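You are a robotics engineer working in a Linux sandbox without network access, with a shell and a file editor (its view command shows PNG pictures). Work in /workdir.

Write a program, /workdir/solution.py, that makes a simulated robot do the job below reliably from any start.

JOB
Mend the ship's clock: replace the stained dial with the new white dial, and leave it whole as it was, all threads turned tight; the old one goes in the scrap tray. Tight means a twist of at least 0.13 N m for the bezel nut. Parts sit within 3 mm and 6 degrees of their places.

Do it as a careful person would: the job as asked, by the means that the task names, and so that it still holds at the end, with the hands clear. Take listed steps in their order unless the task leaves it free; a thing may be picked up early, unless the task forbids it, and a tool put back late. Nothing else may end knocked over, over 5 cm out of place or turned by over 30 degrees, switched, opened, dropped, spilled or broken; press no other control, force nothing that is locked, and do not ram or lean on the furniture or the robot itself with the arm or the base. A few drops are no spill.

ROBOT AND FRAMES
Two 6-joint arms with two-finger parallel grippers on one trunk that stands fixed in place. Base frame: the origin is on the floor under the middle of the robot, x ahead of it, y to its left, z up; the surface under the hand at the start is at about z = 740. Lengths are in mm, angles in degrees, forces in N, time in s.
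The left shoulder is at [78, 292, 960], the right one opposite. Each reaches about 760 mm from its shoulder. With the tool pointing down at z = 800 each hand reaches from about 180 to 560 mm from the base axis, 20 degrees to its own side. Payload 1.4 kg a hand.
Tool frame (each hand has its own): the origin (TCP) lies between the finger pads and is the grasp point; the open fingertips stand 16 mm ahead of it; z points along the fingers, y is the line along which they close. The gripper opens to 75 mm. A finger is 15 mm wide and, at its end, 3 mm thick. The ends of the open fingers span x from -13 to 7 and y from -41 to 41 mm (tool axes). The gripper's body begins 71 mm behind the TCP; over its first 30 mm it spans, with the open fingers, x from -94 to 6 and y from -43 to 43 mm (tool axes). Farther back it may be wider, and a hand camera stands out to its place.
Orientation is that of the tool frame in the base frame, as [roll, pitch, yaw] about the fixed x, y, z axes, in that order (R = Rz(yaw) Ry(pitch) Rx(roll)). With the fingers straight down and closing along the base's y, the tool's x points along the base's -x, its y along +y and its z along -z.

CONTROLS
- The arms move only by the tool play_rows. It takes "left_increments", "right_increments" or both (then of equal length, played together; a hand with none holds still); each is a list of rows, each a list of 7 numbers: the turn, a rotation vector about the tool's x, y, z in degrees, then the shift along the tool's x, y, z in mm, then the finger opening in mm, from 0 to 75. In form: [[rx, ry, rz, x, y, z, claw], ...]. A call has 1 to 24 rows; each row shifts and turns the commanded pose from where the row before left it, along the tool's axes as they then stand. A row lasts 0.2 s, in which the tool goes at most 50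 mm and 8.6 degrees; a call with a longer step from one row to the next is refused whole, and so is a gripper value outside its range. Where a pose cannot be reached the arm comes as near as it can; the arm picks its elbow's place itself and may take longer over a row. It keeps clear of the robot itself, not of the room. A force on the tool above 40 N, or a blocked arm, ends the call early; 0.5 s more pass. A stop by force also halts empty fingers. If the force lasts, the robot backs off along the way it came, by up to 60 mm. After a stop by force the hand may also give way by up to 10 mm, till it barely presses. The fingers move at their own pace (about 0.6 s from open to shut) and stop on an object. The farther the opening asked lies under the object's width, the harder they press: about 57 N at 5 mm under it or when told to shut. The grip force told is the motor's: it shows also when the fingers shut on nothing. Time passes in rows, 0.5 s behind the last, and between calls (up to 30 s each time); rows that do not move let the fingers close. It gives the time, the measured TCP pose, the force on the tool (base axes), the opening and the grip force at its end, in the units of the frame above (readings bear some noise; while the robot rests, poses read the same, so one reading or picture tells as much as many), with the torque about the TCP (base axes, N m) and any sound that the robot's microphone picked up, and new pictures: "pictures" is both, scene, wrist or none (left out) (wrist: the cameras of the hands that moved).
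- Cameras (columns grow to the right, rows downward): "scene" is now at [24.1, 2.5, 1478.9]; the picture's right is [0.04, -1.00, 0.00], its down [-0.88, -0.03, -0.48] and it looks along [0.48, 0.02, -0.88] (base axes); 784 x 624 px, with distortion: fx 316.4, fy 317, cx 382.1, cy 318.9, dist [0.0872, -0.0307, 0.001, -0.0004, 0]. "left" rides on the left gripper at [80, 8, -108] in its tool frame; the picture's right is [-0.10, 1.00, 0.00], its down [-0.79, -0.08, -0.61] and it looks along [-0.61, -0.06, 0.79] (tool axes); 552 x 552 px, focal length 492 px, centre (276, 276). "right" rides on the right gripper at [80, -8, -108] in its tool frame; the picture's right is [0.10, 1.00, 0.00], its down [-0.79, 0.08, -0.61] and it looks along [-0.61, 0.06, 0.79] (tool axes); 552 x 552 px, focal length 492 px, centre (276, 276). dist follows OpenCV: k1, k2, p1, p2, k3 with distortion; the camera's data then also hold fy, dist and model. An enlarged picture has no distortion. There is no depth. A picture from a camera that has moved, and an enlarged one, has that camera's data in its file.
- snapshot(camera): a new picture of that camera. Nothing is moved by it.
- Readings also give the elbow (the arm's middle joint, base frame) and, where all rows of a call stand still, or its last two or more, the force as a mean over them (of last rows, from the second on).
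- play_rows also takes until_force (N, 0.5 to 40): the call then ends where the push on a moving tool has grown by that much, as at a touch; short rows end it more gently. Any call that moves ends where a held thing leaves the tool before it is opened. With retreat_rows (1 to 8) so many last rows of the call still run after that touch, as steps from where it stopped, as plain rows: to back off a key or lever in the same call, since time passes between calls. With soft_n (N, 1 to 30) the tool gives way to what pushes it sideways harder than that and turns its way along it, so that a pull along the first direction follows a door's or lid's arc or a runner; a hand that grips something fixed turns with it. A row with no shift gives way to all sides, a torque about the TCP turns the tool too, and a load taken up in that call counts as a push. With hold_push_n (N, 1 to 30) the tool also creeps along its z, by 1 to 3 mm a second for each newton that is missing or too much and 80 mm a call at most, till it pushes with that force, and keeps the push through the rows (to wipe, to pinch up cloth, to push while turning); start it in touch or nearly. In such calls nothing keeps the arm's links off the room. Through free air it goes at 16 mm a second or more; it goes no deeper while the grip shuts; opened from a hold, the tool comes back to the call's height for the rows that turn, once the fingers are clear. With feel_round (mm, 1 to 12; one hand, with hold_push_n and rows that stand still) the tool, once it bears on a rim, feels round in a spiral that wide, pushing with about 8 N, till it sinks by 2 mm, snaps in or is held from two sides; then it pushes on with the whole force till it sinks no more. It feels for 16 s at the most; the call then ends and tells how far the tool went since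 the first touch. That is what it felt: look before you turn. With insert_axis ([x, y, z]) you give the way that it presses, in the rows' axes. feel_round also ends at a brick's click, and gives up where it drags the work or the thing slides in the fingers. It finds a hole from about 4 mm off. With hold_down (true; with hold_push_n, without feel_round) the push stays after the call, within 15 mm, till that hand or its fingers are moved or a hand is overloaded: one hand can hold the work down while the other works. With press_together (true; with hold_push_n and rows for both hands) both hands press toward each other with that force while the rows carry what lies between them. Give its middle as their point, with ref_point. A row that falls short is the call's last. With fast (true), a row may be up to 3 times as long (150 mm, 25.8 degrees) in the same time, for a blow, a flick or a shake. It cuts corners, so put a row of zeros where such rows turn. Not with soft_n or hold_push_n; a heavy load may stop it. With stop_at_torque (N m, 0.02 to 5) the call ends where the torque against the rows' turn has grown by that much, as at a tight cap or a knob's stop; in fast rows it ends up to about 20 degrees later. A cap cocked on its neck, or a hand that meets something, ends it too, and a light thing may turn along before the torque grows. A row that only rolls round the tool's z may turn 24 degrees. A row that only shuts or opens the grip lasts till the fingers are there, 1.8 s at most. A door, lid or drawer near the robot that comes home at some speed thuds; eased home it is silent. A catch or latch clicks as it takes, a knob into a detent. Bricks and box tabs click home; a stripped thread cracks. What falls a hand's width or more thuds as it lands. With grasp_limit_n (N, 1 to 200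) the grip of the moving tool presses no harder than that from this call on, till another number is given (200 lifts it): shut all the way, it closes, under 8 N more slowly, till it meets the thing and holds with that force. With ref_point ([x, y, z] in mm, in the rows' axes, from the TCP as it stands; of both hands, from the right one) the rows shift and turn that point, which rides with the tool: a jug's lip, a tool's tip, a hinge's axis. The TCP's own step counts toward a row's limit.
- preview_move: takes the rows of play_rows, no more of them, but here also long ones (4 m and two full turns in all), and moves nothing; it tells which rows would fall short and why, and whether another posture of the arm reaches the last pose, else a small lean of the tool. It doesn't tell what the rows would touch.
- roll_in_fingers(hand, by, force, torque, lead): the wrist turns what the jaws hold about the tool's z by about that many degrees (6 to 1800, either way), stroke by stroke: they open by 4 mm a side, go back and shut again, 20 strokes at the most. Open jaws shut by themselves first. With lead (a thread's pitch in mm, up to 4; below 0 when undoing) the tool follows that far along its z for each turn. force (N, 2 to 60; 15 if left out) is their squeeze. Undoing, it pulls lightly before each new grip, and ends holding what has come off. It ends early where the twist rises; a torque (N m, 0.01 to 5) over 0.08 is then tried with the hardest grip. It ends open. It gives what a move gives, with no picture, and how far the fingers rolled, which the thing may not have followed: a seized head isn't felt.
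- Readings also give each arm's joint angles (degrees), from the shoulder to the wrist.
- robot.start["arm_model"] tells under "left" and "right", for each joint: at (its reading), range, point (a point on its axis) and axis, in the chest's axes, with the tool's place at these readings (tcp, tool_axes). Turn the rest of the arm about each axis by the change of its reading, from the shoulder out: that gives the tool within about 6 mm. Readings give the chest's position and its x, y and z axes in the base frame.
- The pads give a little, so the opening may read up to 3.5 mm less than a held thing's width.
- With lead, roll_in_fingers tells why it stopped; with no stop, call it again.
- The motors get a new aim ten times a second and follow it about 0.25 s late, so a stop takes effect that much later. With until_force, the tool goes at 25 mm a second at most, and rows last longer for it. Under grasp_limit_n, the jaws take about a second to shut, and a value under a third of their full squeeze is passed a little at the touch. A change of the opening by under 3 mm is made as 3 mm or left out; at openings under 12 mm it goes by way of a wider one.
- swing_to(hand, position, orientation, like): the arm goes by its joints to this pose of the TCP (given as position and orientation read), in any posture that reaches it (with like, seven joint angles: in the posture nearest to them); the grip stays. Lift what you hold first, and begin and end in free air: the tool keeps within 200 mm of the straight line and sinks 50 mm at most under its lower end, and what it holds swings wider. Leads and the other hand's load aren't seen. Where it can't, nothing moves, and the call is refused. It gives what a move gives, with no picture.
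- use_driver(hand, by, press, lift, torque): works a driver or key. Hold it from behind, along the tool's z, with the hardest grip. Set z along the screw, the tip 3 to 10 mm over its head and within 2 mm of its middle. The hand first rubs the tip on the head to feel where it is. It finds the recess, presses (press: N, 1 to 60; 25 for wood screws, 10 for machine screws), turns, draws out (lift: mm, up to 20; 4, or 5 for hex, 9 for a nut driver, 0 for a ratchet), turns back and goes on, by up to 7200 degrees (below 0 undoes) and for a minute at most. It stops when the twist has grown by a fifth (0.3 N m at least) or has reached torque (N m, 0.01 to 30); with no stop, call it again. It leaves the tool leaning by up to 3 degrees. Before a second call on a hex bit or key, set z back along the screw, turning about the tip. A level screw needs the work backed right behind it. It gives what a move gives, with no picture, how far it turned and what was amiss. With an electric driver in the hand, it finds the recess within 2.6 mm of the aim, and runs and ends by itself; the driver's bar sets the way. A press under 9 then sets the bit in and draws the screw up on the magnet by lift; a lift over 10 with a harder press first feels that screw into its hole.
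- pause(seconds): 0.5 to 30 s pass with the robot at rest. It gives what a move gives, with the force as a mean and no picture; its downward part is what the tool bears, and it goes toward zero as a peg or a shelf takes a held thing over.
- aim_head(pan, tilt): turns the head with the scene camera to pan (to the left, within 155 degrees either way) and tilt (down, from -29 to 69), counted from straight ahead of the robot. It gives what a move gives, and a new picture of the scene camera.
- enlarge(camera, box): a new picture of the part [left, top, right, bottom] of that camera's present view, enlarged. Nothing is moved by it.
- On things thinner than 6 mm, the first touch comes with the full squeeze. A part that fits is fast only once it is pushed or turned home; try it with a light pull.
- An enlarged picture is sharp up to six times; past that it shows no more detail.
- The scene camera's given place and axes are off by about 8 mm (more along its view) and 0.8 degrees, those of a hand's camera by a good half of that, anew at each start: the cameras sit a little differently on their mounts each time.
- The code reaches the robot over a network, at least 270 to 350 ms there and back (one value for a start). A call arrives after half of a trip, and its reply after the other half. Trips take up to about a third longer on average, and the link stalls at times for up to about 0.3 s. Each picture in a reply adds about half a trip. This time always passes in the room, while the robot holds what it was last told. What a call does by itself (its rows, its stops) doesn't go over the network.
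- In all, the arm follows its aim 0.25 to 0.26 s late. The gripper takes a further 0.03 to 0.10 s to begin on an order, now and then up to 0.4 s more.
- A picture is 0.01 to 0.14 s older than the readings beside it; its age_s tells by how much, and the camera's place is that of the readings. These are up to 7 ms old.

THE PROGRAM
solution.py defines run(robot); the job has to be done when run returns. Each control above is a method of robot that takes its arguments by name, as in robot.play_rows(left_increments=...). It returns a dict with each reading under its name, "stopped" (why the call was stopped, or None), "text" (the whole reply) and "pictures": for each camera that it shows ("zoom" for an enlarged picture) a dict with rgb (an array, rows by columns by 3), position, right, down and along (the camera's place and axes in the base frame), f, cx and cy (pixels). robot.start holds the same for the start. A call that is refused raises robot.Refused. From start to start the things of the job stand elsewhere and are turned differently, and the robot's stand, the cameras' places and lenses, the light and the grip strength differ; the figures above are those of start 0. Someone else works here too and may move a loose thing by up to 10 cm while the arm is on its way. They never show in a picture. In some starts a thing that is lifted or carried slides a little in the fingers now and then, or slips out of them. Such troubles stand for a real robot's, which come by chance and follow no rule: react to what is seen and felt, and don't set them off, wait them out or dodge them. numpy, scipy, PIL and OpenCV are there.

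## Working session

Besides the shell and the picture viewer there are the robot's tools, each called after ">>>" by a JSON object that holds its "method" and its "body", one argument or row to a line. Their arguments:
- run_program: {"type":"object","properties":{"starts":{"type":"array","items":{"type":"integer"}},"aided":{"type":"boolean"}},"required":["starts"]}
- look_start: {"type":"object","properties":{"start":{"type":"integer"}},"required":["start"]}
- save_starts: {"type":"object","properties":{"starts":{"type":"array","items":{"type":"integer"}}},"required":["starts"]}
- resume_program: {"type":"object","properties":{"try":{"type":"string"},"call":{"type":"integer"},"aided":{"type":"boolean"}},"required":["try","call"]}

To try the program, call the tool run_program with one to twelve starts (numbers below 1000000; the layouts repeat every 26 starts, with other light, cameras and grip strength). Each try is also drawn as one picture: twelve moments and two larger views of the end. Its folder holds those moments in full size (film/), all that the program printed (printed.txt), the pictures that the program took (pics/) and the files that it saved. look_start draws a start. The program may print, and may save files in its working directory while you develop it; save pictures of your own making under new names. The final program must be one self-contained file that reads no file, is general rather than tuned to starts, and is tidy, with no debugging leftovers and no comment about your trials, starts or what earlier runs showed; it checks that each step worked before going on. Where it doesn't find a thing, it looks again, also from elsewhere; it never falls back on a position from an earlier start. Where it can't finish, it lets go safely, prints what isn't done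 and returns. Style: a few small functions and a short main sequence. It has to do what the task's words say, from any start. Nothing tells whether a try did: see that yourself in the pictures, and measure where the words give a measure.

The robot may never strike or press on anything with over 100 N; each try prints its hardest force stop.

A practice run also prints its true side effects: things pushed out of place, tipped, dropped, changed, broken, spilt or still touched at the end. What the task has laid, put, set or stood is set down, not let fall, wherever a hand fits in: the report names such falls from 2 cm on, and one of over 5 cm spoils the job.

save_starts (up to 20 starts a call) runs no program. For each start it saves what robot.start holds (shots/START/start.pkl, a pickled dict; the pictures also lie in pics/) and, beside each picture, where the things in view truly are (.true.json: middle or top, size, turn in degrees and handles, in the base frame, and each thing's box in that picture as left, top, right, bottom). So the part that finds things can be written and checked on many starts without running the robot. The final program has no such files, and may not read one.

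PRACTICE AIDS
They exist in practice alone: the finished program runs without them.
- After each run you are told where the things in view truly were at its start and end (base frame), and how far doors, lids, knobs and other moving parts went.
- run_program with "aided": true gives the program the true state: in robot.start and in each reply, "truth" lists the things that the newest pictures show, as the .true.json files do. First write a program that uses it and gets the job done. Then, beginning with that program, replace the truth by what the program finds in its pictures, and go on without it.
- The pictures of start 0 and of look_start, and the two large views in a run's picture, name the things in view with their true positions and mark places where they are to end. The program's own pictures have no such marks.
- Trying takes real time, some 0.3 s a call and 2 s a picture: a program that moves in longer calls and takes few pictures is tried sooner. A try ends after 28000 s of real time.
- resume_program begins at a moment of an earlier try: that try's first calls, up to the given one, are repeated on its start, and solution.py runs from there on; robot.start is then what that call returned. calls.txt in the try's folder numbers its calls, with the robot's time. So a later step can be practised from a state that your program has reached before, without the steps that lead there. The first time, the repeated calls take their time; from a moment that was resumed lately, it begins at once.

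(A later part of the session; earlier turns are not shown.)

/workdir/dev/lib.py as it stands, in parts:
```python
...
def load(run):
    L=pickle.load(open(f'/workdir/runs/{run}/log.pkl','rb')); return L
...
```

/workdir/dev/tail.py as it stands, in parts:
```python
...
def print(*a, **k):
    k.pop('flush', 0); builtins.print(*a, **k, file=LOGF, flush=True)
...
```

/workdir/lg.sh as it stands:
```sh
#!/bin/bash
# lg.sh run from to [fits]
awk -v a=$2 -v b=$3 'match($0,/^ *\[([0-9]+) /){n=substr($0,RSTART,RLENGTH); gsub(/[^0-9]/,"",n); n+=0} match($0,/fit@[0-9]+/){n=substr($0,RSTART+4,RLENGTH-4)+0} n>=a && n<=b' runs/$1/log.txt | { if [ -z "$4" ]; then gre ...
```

```bash
cd /workdir; cat ins.py | head -40; python ins.py 020 | cut -c1-220; nproc; cat dev/fake.py
```

```text
import re,sys,glob
for d in sorted(sum((glob.glob('runs/'+a+'*') for a in sys.argv[1:]),[])):
    print('==',d); cur=None
    for l in open(d+'/log.txt'):
        m=re.search(r'hover (.*?) rel\[(.*?)\].*head (\S+)',l)
        if m:
            if cur: print(cur)
            v=[float(x) for x in m[2].split()]; cur='%-7s %s (%.1f,%.1f)'%(m[1][:7],l.split()[0][1:],v[0],v[1])
        m=re.search(r'  lower rows (\d+) \[(.*?)\] h=(\S+) F \[(.*?)\]',l)
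        if m: cur+=' %s%s'%('R' if int(m[1])>8 else '',m[3])
        m=re.search(r'\] lower (.*?) rel\[(.*?)\]',l)
        if m: v=[float(x) for x in m[2].split()]; cur+=' => (%.1f,%.1f,%.1f|%.1f)'%(v[0],v[1],v[2],v[5])
        m=re.search(r'  press rows.* F \[(.*?)\]',l)
        if m: cur+=' P%.0f'%float(m[1].split(',')[2])
        if cur and 'heard:' in l: cur+=' '+l.split('heard:')[1].strip()[:12]
        m=re.search(r'gauge .* -> (\S+)',l)
        if m and cur: print(cur,'G',m[1][:4]); cur=None
    if cur: print(cur)
== runs/020_start0
white d 190 (-0.2,0.8) 15.1 9.8 3.6 -0.3 => (0.1,-0.1,-0.6|0.2) G 0.63
hour ha 218 (-0.6,1.7) 13.4 R4.5 0.8 => (-0.3,-0.1,1.7|-0.5) P6 P10 P13 snap P18 G 0.32
minute  251 (0.6,0.8) 3.3 -0.7 => (0.7,0.2,-0.3|0.0) P7 P10 snap P14 G 0.81
bezel   280 (0.3,0.7) 16.0 R8.1 5.0 R1.1 1.0 => (0.0,0.1,0.3|-1.0) G 0.52
bezel n 314 (-0.9,1.4) 6.6 R1.3 1.5 => (1.2,-1.6,1.7|-54.5) G 5.00
bezel n 369 (0.2,0.5) 5.8 R1.4 1.0 => (-0.1,-0.8,1.5|-118.0) G 5.62
bezel n 425 (-0.5,-0.5) 2.4 1.3 => (-1.0,-1.6,1.8|-111.4) G 5.17
== runs/020_start11
white d 228 (1.0,0.7) 15.5 9.6 5.8 R5.9 R1.3 1.3 => (-0.4,0.5,0.5|0.1) G 0.49
hour ha 264 (0.4,-0.4) 14.6 14.1 R6.1 1.6 1.3 => (-0.0,0.0,1.6|0.2) P9 P12 P16 snap P19 G 0.75
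minute  299 (1.2,1.4) 4.5 3.8 R1.0 => (0.1,-0.6,1.0|0.5) P6 P11 snap P14 G 0.97
bezel   350 (1.5,0.8) 16.2 R16.6 R17.2 R17.1 R17.1 R17.1 R15.6 R15.4 R10.2 6.3 R3.9 R1.1 => (-0.0,-0.2,0.7|0.7) G 0.57
bezel n 415 (-0.1,-0.1) 0.9 0.7 => (-1.0,-0.4,0.7|-118.0) G 3.99
bezel n 466 (-0.3,-0.1) 6.7 R7.1 R7.1 R6.8 R6.9 R6.8 R7.0 R1.9 1.8 => (-2.4,0.3,1.7|-109.8) G 5.23
bezel n 545 (-0.4,-0.2) 8.7 R8.3 R8.0 R7.8 R7.3 R7.8 R7.7 R7.5 R7.4 R7.4 R7.6 R7.4 R7.6 R7.3 R7.6 R7.5
bezel n 644 (0.1,-0.3) 2.4 1.2 => (-0.1,-0.8,1.5|-77.6) G 6.06
== runs/020_start16
white d 260 (-0.5,0.7) 19.2 R10.2 4.3 0.5 => (-0.5,0.0,0.3|-0.4) G 1.11
hour ha 291 (1.5,-1.2) 13.5 8.6 6.9 R2.3 1.9 => (-0.5,-0.1,1.9|-0.3) P7 P7 P10 P11 P14 P17 snap P19 G 0.39
minute  329 (0.0,0.8) 6.0 5.8 R6.0 R5.9 R6.8 R3.7 => (-0.1,-0.5,2.5|0.4) P5 P8 P11 P15 snap P14 G 0.46
bezel   393 (0.5,-0.4) 18.7 R15.9 R12.2 R6.1 5.6 R1.9 => (0.2,-0.2,1.7|-0.1) G 0.60
bezel n 434 (-0.1,0.5) 0.9 -1.2 => (0.9,-0.2,-1.1|-58.8) G 4.43
bezel n 498 (0.0,0.2) 0.9 0.7 => (-0.1,-0.5,0.6|-105.6) G 5.47
bezel n 550 (-0.5,-0.7) 2.3 0.8 => (-0.5,-0.8,1.5|-57.5) G 5.78
== runs/020_start3
white d 208 (0.1,0.8) 18.3 R12.8 12.5 R5.5 4.9 R3.4 R1.0 => (0.2,0.1,0.2|0.2) G 1.01
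hour ha 252 (0.7,-0.5) 17.0 R10.1 8.3 R1.3 0.4 => (-0.6,0.1,0.5|-0.1) P5 P8 snap P10 G 0.73
minute  289 (0.6,1.0) 2.6 2.5 => (-0.3,2.2,2.5|0.4) P7 P10 P13 P15 P18 P21 P25 P26 P31 P31
minute  328 (1.7,-0.4) 4.2 3.3 => (0.2,-0.6,3.0|-0.2) P6 P10 P12 P15 P18 P19 P25 P25 P30 P31
minute  367 (0.6,-0.0) 3.0 => (-0.4,0.1,3.2|0.2) P5 P8 P11 P13 P17 P20 P22 P25 P28 P30
minute  405 (0.5,-0.1) 3.7 -0.8 -1.0 => (1.3,0.2,-1.3|0.6) P7 P11 P12 P15 P17 P21 P23 snap P26 G 1.87
bezel   442 (0.3,-0.6) 17.5 R15.4 R16.6 R16.4 R17.3 R16.8 R17.8 R18.0 R17.4 R16.0 R15.3 R14.8 R14.2 R14.2 R14.2 R11.3
bezel   530 (-1.6,0.1) 11.3 6.0 1.2 -0.2 => (0.4,0.1,1.9|-0.3) G 2.53
== runs/020_start6
white d 214 (1.0,-0.4) 13.3 5.8 2.5 R2.3 R2.4 R2.2 R3.3 R3.4 R4.1 R2.5 => (0.3,0.1,-0.3|-0.5) G 0.92
hour ha 269 (-0.5,1.1) 12.7 R4.3 0.8 => (0.1,0.4,1.6|0.4) P4 P8 P8 P13 snap P15 G 0.90
minute  338 (0.4,-1.0) 5.8 R1.6 1.4 => (-0.6,0.1,2.0|-0.3) snap P12 G 0.44
bezel   369 (-0.5,-0.7) 15.5 14.7 R8.6 4.8 R0.7 => (0.5,0.3,0.3|-0.0) G 0.66
bezel n 403 (-0.4,-0.8) 6.0 R6.7 R1.6 1.1 => (-1.8,-0.4,1.1|-112.9) G 4.38
bezel n 463 (-0.7,0.0) 6.1 R6.1 R6.6 R1.2 1.1 => (-0.8,-0.6,1.2|-115.3) G 5.35
bezel n 526 (-0.2,-0.5) 0.8 0.5 => (-0.8,-1.8,1.3|-40.0) G 5.37
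== runs/020_start8
white d 232 (-0.3,-0.6) 16.0 10.3 5.3 4.0 R0.2 => (-0.3,0.3,-0.3|-0.4) G 1.36
2
# a perfect robot with blind vision, to test the logic offline
exec(open('dev/offline.py').read().split("Bench.retire=")[0])
class Fake(Rb):
    Refused=RuntimeError
    def __init__(s,k):
        Rb.__init__(s,k); s.a={h:Arm(s,h) for h in ('left','right')}; s.T={h:a.read for h,a in s.a.items()}; s.w={h:75 for h in s.a}; s.t=0; s.n=0; s.q={h:a.q for h,a in s.a.items()}; s.pics=0
    def reply(s):
        r=dict(stopped=None,text='')
        for h,a in s.a.items():
            q=np.zeros(7); q[JOINTS]=s.q[h]
            r.update({h+'_position':s.T[h][:3,3],h+'_orientation':Rotation.from_matrix(s.T[h][:3,:3]).as_euler('xyz',degrees=True),h+'_width':s.w[h],h+'_joint angles':q,h+'_force':[0,0,0],h+'_wrist_torque':[0,0,0],h+'_grip_force':0})
        return r
    def play_rows(s,fast=False,**k):
        s.n+=1; s.t+=1
        for h,a in s.a.items():
            for row in k.get(h+'_increments',[]):
                assert norm(row[:3])<=8.6*(3 if fast else 1) and norm(row[3:6])<=50*(3 if fast else 1),row
                s.T[h]=s.T[h]@frame(row[3:6],row[:3]); s.t+=.2; s.q[h],m=a.inverse(s.T[h],s.q[h])
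                rm=min((s.q[h]-a.limits[:,0]).min(),(a.limits[:,1]-s.q[h]).min(),(apply(s.T[h],BULK)[:,[0,2]]-SHELF).max(1).min())
                if (m>.5 or rm<0) and getattr(s,'w0',0)!=s.n: s.w0=s.n; print('   !! unreachable',h,s.T[h][:3,3].round(),'%.1f %.1f'%(m,rm),s.q[h].round())
                s.w[h]=row[6]
                if row[6]==0:
                    tip=apply(s.T[h],(0,0,TIP)); s.w[h]=s.cur.width
        return s.reply()
def blind():
    def look(s,*a):
        s.robot.pics+=1; return s.lens
    Arm.look=look; Arm.find_mount=lambda s:1; Bench.view_of=lambda s,arm,*a:look(arm)
    Arm.find=lambda s,v,sh,g,*a,**k:g
    globals()['dial_turn']=lambda *a:0
def fake(k):
    r=Fake(k); b=Bench(r); blind()
    T={x['name']:x for x in S[k][2] if 'centre' in x}; c=np.mean([x['centre'] for x in S[k][2] if x['name']=='bezel nut'],0)
    Arm.sight=lambda *a,**k:flat(*c[:2],TABLE,T['clock case']['yaw']); b.begin(0,55)
    b.new.pose=flat(*T['white dial']['centre'][:2],TABLE,T['white dial']['yaw'])
    return r,b
if __name__=='__main__':
  Bench.lower=lambda s,part,goal:part.arm.move(up(-s.height(part))@part.arm.pose()); Bench.press=lambda s,p:0
  def do_up(s):
      s.approach(s.ends[1]); s.turn(-1); s.back(-1); s.arm.go(fast=True); s.tighten(); s.nut.out=0; s.verify()
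  Thread.do_up=do_up
  _take=Bench.take
  def take(s,arm,part,grip):
      print(part.name[:4]+'%s%.0f'%(arm.side[0],180-tilt_of(grip)),end=' '); _take(s,arm,part,grip)
  Bench.take=take
  for k in [int(a) for a in sys.argv[1:]] or sorted(S):
    t0=time.time(); r,b=fake(k); print('==',k,end=' ')
    try:
      for step,part in job(b): r.cur=part; attempt(b,step,part)
    except Trouble as e: print('  TROUBLE',e)
    print('  calls',r.n,'pics',r.pics,'sim',int(r.t),'cpu',int(time.time()-t0))
```

```bash
cd /workdir; grep -E "STEP|^[a-z_]+: |GAVE" runs/020_start8/log.txt | cut -c1-150; W=190 ./lg.sh 020_start0 150 300 | head -130
```

```text
[13 29s 71r] STEP 0 unscrew bezel nut
[43 130s 490r] STEP 1 unscrew bezel nut
[72 225s 841r] STEP 2 unscrew bezel nut
[101 320s 1217r] STEP 3 take_off bezel
[117 349s 1301r] STEP 4 take_off minute hand
[132 377s 1401r] STEP 5 take_off hour hand
take_off: the hour hand does not come up
take_off: the hour hand is not in the fingers
[179 474s 1771r] STEP 6 scrap stained dial
scrap: the clock is not in its place
[211 545s 1945r] STEP 7 install white dial
[246 602s 2098r] STEP 8 install hour hand
install: the fingers have missed the hour hand
install: the fingers have missed the hour hand
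install: the fingers have missed the hour hand
install: the fingers have missed the hour hand
install: the fingers have missed the hour hand
install: the fingers have missed the hour hand
[303 709s 2370r] GAVE UP install has failed for the hour hand
[156] take stained dial rel[0.62 -0.74 0. 0. 0. -0. ] h=0.0 tip [335.92 57. 46.64] head -247.2 z [-0.01 -0.33] aim-read [-0.95 0.24 -0.05] F [1.54, 1.44, 0.26] w 3.2 57.0
[158] lift stained dial rel[2.74 -2.04 28.94 -0.45 -0.88 0.25] h=29.7 tip [334.17 55.21 76.31] head -247.0 z [-0.69 -1.04] aim-read [0.79 2.13 7.62] F [-0.1, 0.4, -1.3] w 3.2 56.7
[161] visit scrap tray -> True
[166] release stained dial
[169] visit scrap tray -> True
[169] DONE [('clock case', [379, 77, 783], -106, 0), ('stained dial', [482, -237, 749], 150, 0)] [480.94 -244.01 742.49 -0.6 0.48 150.37]
[169] STEP 7 install white dial
[172] visit white dial -> True
[179] take white dial rel[-245.81 194.62 -41.66 -0.1 0.49 4.63] h=-41.2 tip [626.73 208.19 7.53] head -12.8 z [22.71 -4.66] aim-read [-1.47 -0.94 -3.76] F [-2.83, 0.63, 0.99] w 2.4 57.3
[181] lift white dial rel[-244.84 190.97 -17.66 -1. 0.31 4.43] h=-16.8 tip [622.88 208.38 31.68] head -13.0 z [21.85 -4.69] aim-read [3.69 -0.01 11.11] F [0.5, 0.2, -1.6] w 2.4 56.9
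[190] hover white dial rel[-0.2 0.8 21.55 0.22 0.1 0.31] h=21.7 tip [364.77 32.22 71.41] head -21.0 z [21.59 -8.27] aim-read [0.89 -0.56 -0.26] F [-0.3, 0.1, 0.8] w 2.4 56.9
[191] lower rows 4 [-0.38 0.58 14.96 0.03 0.21 0.32] h=15.1 F [0.0, 0.5, -0.7]
[192] lower rows 4 [-0.44 0.22 9.63 0.03 0.21 0.28] h=9.8 F [-0.5, -0.3, 0.2]
[193] lower rows 4 [-0.8 -0.52 3.41 0.03 0.21 0.25] h=3.6 F [0.0, -1.1, 0.3]
[194] lower rows 4 [-0.25 0.87 -0.5 0.13 0.2 0.18] h=-0.3 F [-0.3, 1.5, 1.9]
[196] lower white dial rel[0.05 -0.07 -0.55 -0.06 0.1 0.17] h=-0.5 tip [363.91 32.28 49.14] head -21.2 z [21.39 -8.21] aim-read [0.15 -0.16 -3.14] F [-0.3, 1.5, 1.9] w 2.4 57.0
[198] release white dial
[200] gauge white dial -> 0.6353558871557583 tip [363.55 33.1 66.36] head -21.5 z [21.16 -8.34] aim-read [1.05 -1.58 2.78] F [-0.2, 0.3, -1.0] w 14.4 0.0
[200] DONE [('clock case', [379, 77, 783], -106, 0), ('white dial', [376, 78, 789], -106, 0)] [379.34 76.16 784. -0. -0. -107.21]
[200] STEP 8 install hour hand
[207] take hour hand rel[-177.05 -73.6 -41.53 -0.21 -0.29 -98.1 ] h=-41.4 tip [283.91 -89.42 6.96] head -60.3 z [0.14 -0.14] aim-read [1.57 -0.22 -2.22] F [1.04, -1.93, 0.43] w 11.4 57.2
[209] lift hour hand rel[-176.62 -69.37 -8.93 0.25 0.23 -98.23] h=-8.9 tip [281.67 -85.82 39.57] head -60.5 z [-0.23 0.34] aim-read [2.13 -3.39 4.65] F [0.5, 0.7, -1.3] w 11.4 57.3
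[218] hover hour hand rel[-0.58 1.71 17.12 0.37 0.4 0.34] h=17.1 tip [376.77 76.31 65.55] head 38.7 z [0.25 -0.41] aim-read [0.68 -2.03 -1.11] F [-1.3, 0.1, -0.4] w 11.4 57.3
[219] lower rows 4 [0.67 -1.51 13.44 -0.53 0.09 -0.06] h=13.4 F [-0.4, 0.7, 0.3]
[223] lower rows 27 [0.08 -0.22 4.48 0.1 0.22 -0.46] h=4.5 F [-1.8, 2.0, -0.4]
[224] lower rows 4 [0.05 -0.35 0.77 -0.2 0.12 -0.49] h=0.8 F [0.6, -0.5, 2.7]
[226] lower hour hand rel[-0.28 -0.11 1.68 -0.3 0.15 -0.54] h=1.7 tip [378.67 75.33 49.51] head 38.5 z [0.52 -1.02] aim-read [0.17 -2.12 -4.42] F [0.6, -0.5, 2.7] w 11.4 56.8
[227] press rows 4 [-0.28 -0.1 1.58 -0.3 0.15 -0.56] h=1.6 F [-0.5, 1.5, 6.3]
[228] press rows 4 [-0.26 -0.15 1.39 -0.3 0.15 -0.55] h=1.4 F [-2.0, 1.4, 9.6]
[229] press rows 4 [-1.39 -0.63 1.09 -0.4 0.55 -0.73] h=1.1 F [-0.7, 2.1, 13.3]
 [230 play_rows] heard: snap
[230] press rows 4 [-2.06 -0.25 -0.3 -0.5 0.94 -0.77] h=-0.3 F [-1.5, 3.4, 17.7]
[230] press hour hand rel[-2.06 -0.25 -0.3 -0.5 0.94 -0.77] h=-0.3 tip [377.35 74.14 47.54] head 38.3 z [0.01 -1.66] aim-read [0.97 -1.62 -34.42] F [-1.5, 3.4, 17.7] w 11.4 57.0
[232] release hour hand
[234] gauge hour hand -> 0.32701396436335867 tip [377.81 75.15 64.14] head 38.3 z [-0.46 -1.57] aim-read [-0.04 -0.54 3.99] F [-0.2, 0.1, -0.8] w 23.4 0.0
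[234] DONE [('clock case', [379, 77, 783], -106, 0), ('hour hand', [382, 85, 792], -107, 0)] [379.28 76.14 787. 0. 0. 37.8 ]
[234] STEP 9 install minute hand
[241] take minute hand rel[-196. -14.56 -59.23 -0.13 0.15 70.02] h=-59.2 tip [321.01 264.12 -0.7 ] head -7.0 z [-0.14 0.06] aim-read [-2.81 0.22 0.25] F [0.35, -0.03, 0.96] w 11.0 57.2
[242] lift minute hand rel[-196.28 -14.71 -40.22 -0.35 0.5 69.8 ] h=-40.2 tip [320.83 264.37 18.31] head -7.2 z [-0.53 0.13] aim-read [0.02 -0.66 2.99] F [-0.9, 0.1, -1.4] w 11.0 56.9
[251] hover minute hand rel[0.61 0.85 9.38 0.42 0.2 -0.08] h=9.4 tip [380.34 76.25 67.6 ] head -78.6 z [0.73 0.72] aim-read [-1.4 0.85 -2.36] F [-0.5, -0.6, 1.4] w 11.0 56.8
[252] lower rows 4 [0.85 0.15 3.27 0.31 -0.1 -0.32] h=3.3 F [-0.3, 0.2, 1.8]
[253] lower rows 4 [0.96 0.16 -0.69 0.31 -0.1 -0.23] h=-0.7 F [0.8, -1.7, 5.6]
[255] lower minute hand rel[0.69 0.24 -0.27 0.26 0.18 0.02] h=-0.3 tip [379.75 75.8 57.78] head -78.8 z [0.65 0.36] aim-read [-1.81 1.73 -5.33] F [0.8, -1.7, 5.6] w 11.0 56.7
[256] press rows 4 [0.76 0.32 -0.47 0.26 0.18 -0.01] h=-0.5 F [0.6, 0.3, 6.9]
[257] press rows 4 [1.02 0.28 -0.85 0.25 0.08 -0.04] h=-0.9 F [0.3, -1.4, 9.9]
 [258 play_rows] heard: snap
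[258] press rows 4 [0.78 0.08 -1.75 0.25 0.08 -0.02] h=-1.7 F [1.7, -2.4, 14.1]
[258] press minute hand rel[0.78 0.08 -1.75 0.25 0.08 -0.02] h=-1.7 tip [379.62 75.68 56.31] head -78.8 z [0.67 0.26] aim-read [-1.81 1.63 -27.83] F [1.7, -2.4, 14.1] w 11.0 57.1
[260] release minute hand
[262] gauge minute hand -> 0.8135693855980987 tip [379.65 76.4 72.6 ] head -79.6 z [0.37 0.43] aim-read [0.13 -1.29 3.67] F [0.1, 0.2, -0.9] w 23.2 0.0
[262] DONE [('clock case', [379, 77, 783], -106, 0), ('minute hand', [377, 63, 800], -106, 0)] [379.33 76.15 796. 0. 0. -77.17]
[262] STEP 10 install bezel
[269] take bezel rel[-198.54 33.54 -44.97 -0.28 0.05 55.88] h=-44.8 tip [449.47 203.28 23.66] head -21.6 z [-0.58 -0.25] aim-read [-1.74 -0.07 -0.99] F [-1.44, 0.15, 0.51] w 6.4 57.5
[271] lift bezel rel[-197.54 30.38 -23.64 -1.28 0.22 55.76] h=-22.8 tip [446.47 203.31 45.36] head -21.7 z [-1.56 -0.26] aim-read [2.76 0.26 12.27] F [0.6, 1.1, -3.1] w 6.4 56.5
[280] hover bezel rel[0.26 0.66 18.17 0.22 0.2 0.01] h=18.4 tip [324.86 62.57 87.24] head -76.1 z [1.52 0.38] aim-read [4.87 -0.3 6.6 ] F [0.7, -0.3, -2.5] w 6.4 57.2
[281] lower rows 4 [0.73 1.2 15.72 0.28 0.11 -0.11] h=16.0 F [-1.6, 0.4, -1.5]
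[285] lower rows 27 [0.29 0.36 8.02 -0.12 0.05 -0.75] h=8.1 F [3.5, -5.3, -2.9]
[286] lower rows 4 [0.38 0.13 4.96 -0.08 -0.03 -0.71] h=5.0 F [-0.7, 1.9, 0.2]
[290] lower rows 27 [-1.49 0.18 0.83 -0.26 0.34 -0.68] h=1.1 F [-0.9, 1.3, -1.5]
[291] lower rows 4 [-1.2 0.35 0.75 -0.21 0.26 -0.74] h=1.0 F [-0.3, 1.6, -1.0]
[293] lower bezel rel[0.04 0.09 0.33 -0.01 0.01 -0.99] h=0.3 tip [324.46 63.9 69.12] head -76.9 z [2.09 0.77] aim-read [4.97 -1.81 -0.31] F [-0.3, 1.6, -1.0] w 6.2 57.5
[295] release bezel
[297] gauge bezel -> 0.5221028076920077 tip [324.5 64.15 85.81] head -77.2 z [1.87 0.73] aim-read [0.46 -0.29 3.52] F [-0.2, 0.3, -0.4] w 17.2 0.0
[297] DONE [('clock case', [379, 77, 783], -106, 0), ('glazed bezel', [365, 81, 800], -106, 0), ('bezel nut', [285, -4, 746], -14, 0), ('bezel nut', [317, 183, 746], 92, 0), ('bezel nut', [3
[297] STEP 11 screw_on bezel nut
```

```bash
cd /workdir; W=220 ./lg.sh 020_start8 132 211; python rows.py 020_start8 138 160 | cut -c1-200; cat rows.py
```

```text
[132] DONE [('clock case', [373, 97, 783], -56, 0), ('minute hand', [466, 356, 744], -18, 0)] [456.84 347.89 738.79 0.16 0.45 11.44]
[132] STEP 5 take_off hour hand
[140] take hour hand rel[0. 0.14 -0. -0. 0. -0. ] h=-0.0 tip [372. 87.33 46.1 ] head -92.2 z [0.6 0.36] aim-read [-2.81 3.3 -5.29] F [-1.25, 0.84, 2.58] w 11.6 51.1
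take_off: the hour hand does not come up
[157] gauge hour hand -> 0.6752267653660539 tip [373.38 85.83 138.82] head -33.5 z [4.41 -2.69] aim-read [-0.68 2.88 1.33] F [-2.93, 2.04, -0.63] w 75.0 0.1
[165] take hour hand rel[-0. 0.01 0. -0. -0. -0. ] h=0.0 tip [372.16 87.07 45.37] head -94.3 z [-0.13 -0.18] aim-read [-0.21 3.83 -4.17] F [-0.58, -0.4, 2.96] w 11.6 50.8
 [166 play_rows] heard: pop
[167] lift hour hand rel[-1.24 -0.49 28.29 0.71 -0.31 0.28] h=28.4 tip [372.55 85.81 73.66] head -94.0 z [-0.81 0.18] aim-read [-0.03 2.18 5.38] F [-0.4, -0.2, -2.1] w 10.8 51.1
take_off: the hour hand is not in the fingers
[172] lift hour hand rel[87.96 100.34 21.95 0.09 -0.52 68.2 ] h=22.2 tip [280.97 182.63 67.38] head -26.8 z [-1.13 0.67] aim-read [0.45 1.91 3.24] F [-0.5, -0.4, 0.0] w 10.8 51.0
[176] release hour hand
[179] visit hour hand -> True
[179] DONE [('clock case', [368, 95, 783], -60, 0), ('hour hand', [265, 196, 744], 0, 0)] [281.37 186.89 739.1 -0.11 0.1 145.63]
[179] STEP 6 scrap stained dial
scrap: the clock is not in its place
[190] gauge stained dial -> 0.43370862565854074 tip [372.42 83.98 139.4 ] head -34.1 z [4.3 -2.91] aim-read [0.38 4.57 0.53] F [-3.75, 2.1, -0.87] w 74.7 0.0
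[198] take stained dial rel[-0.16 -0.44 -0. -0. -0. -0. ] h=-0.0 tip [325.67 80.5 50.42] head -259.5 z [0.26 0.67] aim-read [0.86 0.44 -1.16] F [-0.25, -0.75, 0.9] w 2.7 51.0
[200] lift stained dial rel[1.55 -3.4 29.68 -0.87 -0.5 0.07] h=30.4 tip [324.05 77.57 80.61] head -259.4 z [-0.23 -0.2 ] aim-read [1.98 2.28 7.81] F [-0.5, 0.3, -1.1] w 2.7 50.7
[203] visit scrap tray -> True
[208] release stained dial
[211] visit scrap tray -> True
[211] DONE [('clock case', [368, 95, 783], -60, 0), ('stained dial', [430, -188, 749], -145, 0)] [437.56 -190.89 741.56 1.02 -0.8 -143.14]
[211] STEP 7 install white dial
138 l 5 sum [-0.2  0.3  0.1  0.8  0.3  6.4] claw 23.0 pos [370.4  95.  805.9] [179.6  -2.9  87.2] F [-3.3, 3.2, 0.7] w 23.0 
139 l 4 sum [-0.  -0.   0.  -0.4 -0.   8. ] claw 23.0 pos [371.9  95.3 803.4] [179.5  -2.8  87.3] F [0.9, -0.2, 2.8] w 23.2 
140 l 2 sum [0. 0. 0. 0. 0. 0.] claw 0.0 pos [372.   95.8 803.5] [179.6  -2.9  87.4] F [-0.4, -0.2, 3.4] w 11.6 
141 l 7 sum [ -0.3  -0.3  -0.4  -2.3   2.8 -27.5] claw 0.0 pos [366.7  93.9 804.5] [-178.8   -2.4   87.3] F [-4.5, 2.9, -9.9] w 11.2 
142 l 11 sum [ 0.  0.  0.  0.  0. -1.] claw 0.0 pos [366.7  93.6 804.8] [-178.5   -2.6   88.2] F [-1.5, 2.4, -9.8] w 11.2 
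143 l 11 sum [ 0.   0.   0.  -0.  -0.  -0.1] claw 0.0 pos [366.7  94.  805.5] [-178.7   -2.1   88.2] F [-1.6, 3.9, -11.7] w 11.2 
144 l 11 sum [ 0.   0.   0.  -0.  -0.  -0.3] claw 0.0 pos [367.1  93.9 806.3] [-178.6   -2.3   88. ] F [1.7, -0.6, -12.9] w 11.2 
145 l 2 sum [ 0.   0.  -0.   0.   0.  -0.8] claw 0.0 pos [367.1  94.1 806.1] [-178.6   -2.3   88. ] F [-2.5, 3.6, -10.4] w 11.2 
146 l 3 sum [ 1.8 -0.6 -0.6 -2.1 -5.   0.1] claw 0.0 pos [366.7  93.5 806. ] [-178.    -2.6   88.3] F [0.0, 2.7, -9.4] w 11.2 
147 l 10 sum [ 0.  -0.   0.  -0.   0.   0.2] claw 0.0 pos [366.8  93.6 806.1] [-177.9   -2.2   88.9] F [-5.0, 5.2, -10.8] w 11.2 
148 l 11 sum [ 0.   0.   0.  -0.  -0.   0.1] claw 0.0 pos [366.6  93.2 806.2] [-178.    -2.3   88.9] F [-4.1, 5.0, -11.4] w 11.2 
149 l 11 sum [ 0.  -0.   0.  -0.  -0.   0.4] claw 0.0 pos [366.9  93.5 807.3] [-178.2   -2.2   88.6] F [-2.0, 3.6, -11.3] w 11.2 
150 l 2 sum [ 0.   0.  -0.   0.  -0.  -1.1] claw 0.0 pos [367.   93.4 807.4] [-177.8   -2.5   88.6] F [-2.5, 3.1, -10.3] w 11.2 
151 l 11 sum [ 0.8  0.2 -0.7 -0.  -0.1 -3.1] claw 22.2 pos [367.4  92.5 827.4] [-177.5   -2.8   88.9] F [1.0, -0.3, -2.1] w 22.2 
152 l 13 sum [ -3.9  -5.1 -56.8  54.6 -32.  -63.4] claw 75.0 pos [322.3 125.6 894.7] [178.    3.1 145. ] F [1.3, -1.1, 0.9] w 75.0 
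153 snapshot left
154 snapshot left
155 l 5 sum [  0.1   0.6   1.5 -57.5  -1.7   3.1] claw 75.0 pos [367.2  93.3 895.3] [178.    2.9 144.3] F [-1.8, 1.7, -0.9] w 75.0 
156 snapshot left
157 enlarge left
158 l 12 sum [ 2.4  4.  60.6 -5.7  5.8 54.3] claw 23.0 pos [372.9  89.6 843.3] [-179.5   -2.5   83.6] F [0.0, 0.6, 1.1] w 23.4 
159 snapshot left
160 l 5 sum [ 0.4  0.2  0.4  3.2 -5.4 22.2] claw 23.0 pos [365.7  94.5 821.5] [-179.2   -2.7   83.2] F [3.2, -1.4, -0.1] w 23.4 
import sys,pickle,numpy as np
np.set_printoptions(precision=1,suppress=True,linewidth=200)
st,log,F=pickle.load(open(f'runs/{sys.argv[1]}/log.pkl','rb'))
for n in range(int(sys.argv[2]),int(sys.argv[3])+1):
    name,k,r=log[n-1]; side=next((x.split('_')[0] for x in k if 'increments' in x),k.get('camera'))
    if name!='play_rows': print(n,name,side); continue
    R=np.array(k[side+'_increments']); ex=[l for l in r['text'].split('\n') if l.startswith(('heard','stopped')) or 'reach' in l]
    print(n,side[0],len(R),'sum',R[:,:6].sum(0),'claw',R[-1,6],'pos',np.array(r[side+'_position']),np.array(r[side+'_orientation']),'F',r[side+'_force'],'w',r[side+'_width'],' '.join(ex)[:120])
```

```bash
cd /workdir; cat > dev/pops.py <<'E'
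import sys,pickle,glob,re,numpy as np
np.set_printoptions(precision=1,suppress=True,linewidth=200)
for d in sorted(glob.glob('runs/01[6789]*')+glob.glob('runs/02*')):
    try: st,log=pickle.load(open(d+'/log.pkl','rb'))[:2]
    except Exception as e: continue
    for i,(name,k,r) in enumerate(log):
        if 'pop' in r['text']:
            side=next((x.split('_')[0] for x in k if 'increments' in x),None)
            if not side: continue
            j=i
            while j>0 and not(log[j][0]=='play_rows' and side+'_increments' in log[j][1] and abs(np.array(log[j][1][side+'_increments'])[:,:6]).sum()==0): j-=1
            z0=log[j][2][side+'_position'][2]
            print(d[5:],i+1,'z0 %.0f'%z0,' '.join('%s%d:%.1f/%.0fN'%('R' if abs(np.array(l[1][side+'_increments'])[:,1]).sum()>5 else '',len(l[1][side+'_increments']),l[2][side+'_position'][2]-z0,l[2][side+'_force'][2]) for l in log[j+1:i+1] if l[0]=='play_rows' and side+'_increments' in l[1]))
E
python dev/pops.py | cut -c1-200
```

```text
017_start8 147 z0 813 6:19.3/-0N
018_start0 128 z0 815 2:0.1/-2N 2:0.3/-3N 2:0.5/-5N 2:0.9/-6N 2:6.4/-3N
018_start0 150 z0 805 2:0.2/-2N 2:0.1/-5N 2:0.4/-6N 2:0.5/-7N 2:0.6/-7N 2:0.7/-10N 2:21.8/-2N
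018_start11 124 z0 815 2:0.0/-4N 2:4.6/-2N
018_start11 155 z0 802 2:-0.6/5N
018_start11 166 z0 804 8:25.7/-1N
018_start6 153 z0 815 2:0.3/-3N 2:0.4/-7N 2:0.6/-5N 2:7.5/-1N
018_start6 175 z0 807 2:0.4/-1N 2:0.5/-3N 2:0.7/-4N 2:0.9/-5N 2:1.0/-7N 2:16.3/-1N
020_start0 125 z0 816 6:19.6/0N
020_start0 141 z0 801 7:20.5/-0N
020_start11 141 z0 813 6:1.0/-10N 2:0.8/-10N 2:0.8/-10N 2:0.8/-10N
020_start11 162 z0 814 6:19.5/-0N
020_start11 179 z0 801 7:1.7/-15N R11:19.6/-2N
020_start16 192 z0 815 6:16.7/-1N
020_start16 210 z0 803 6:1.2/-7N R11:1.4/-7N R11:18.5/1N
020_start3 129 z0 816 
020_start3 146 z0 805 7:11.2/-2N
020_start6 149 z0 815 6:17.2/-1N
020_start6 166 z0 804 8:17.3/-0N
020_start8 125 z0 815 6:18.8/-0N
020_start8 166 z0 803 7:11.9/-2N
```

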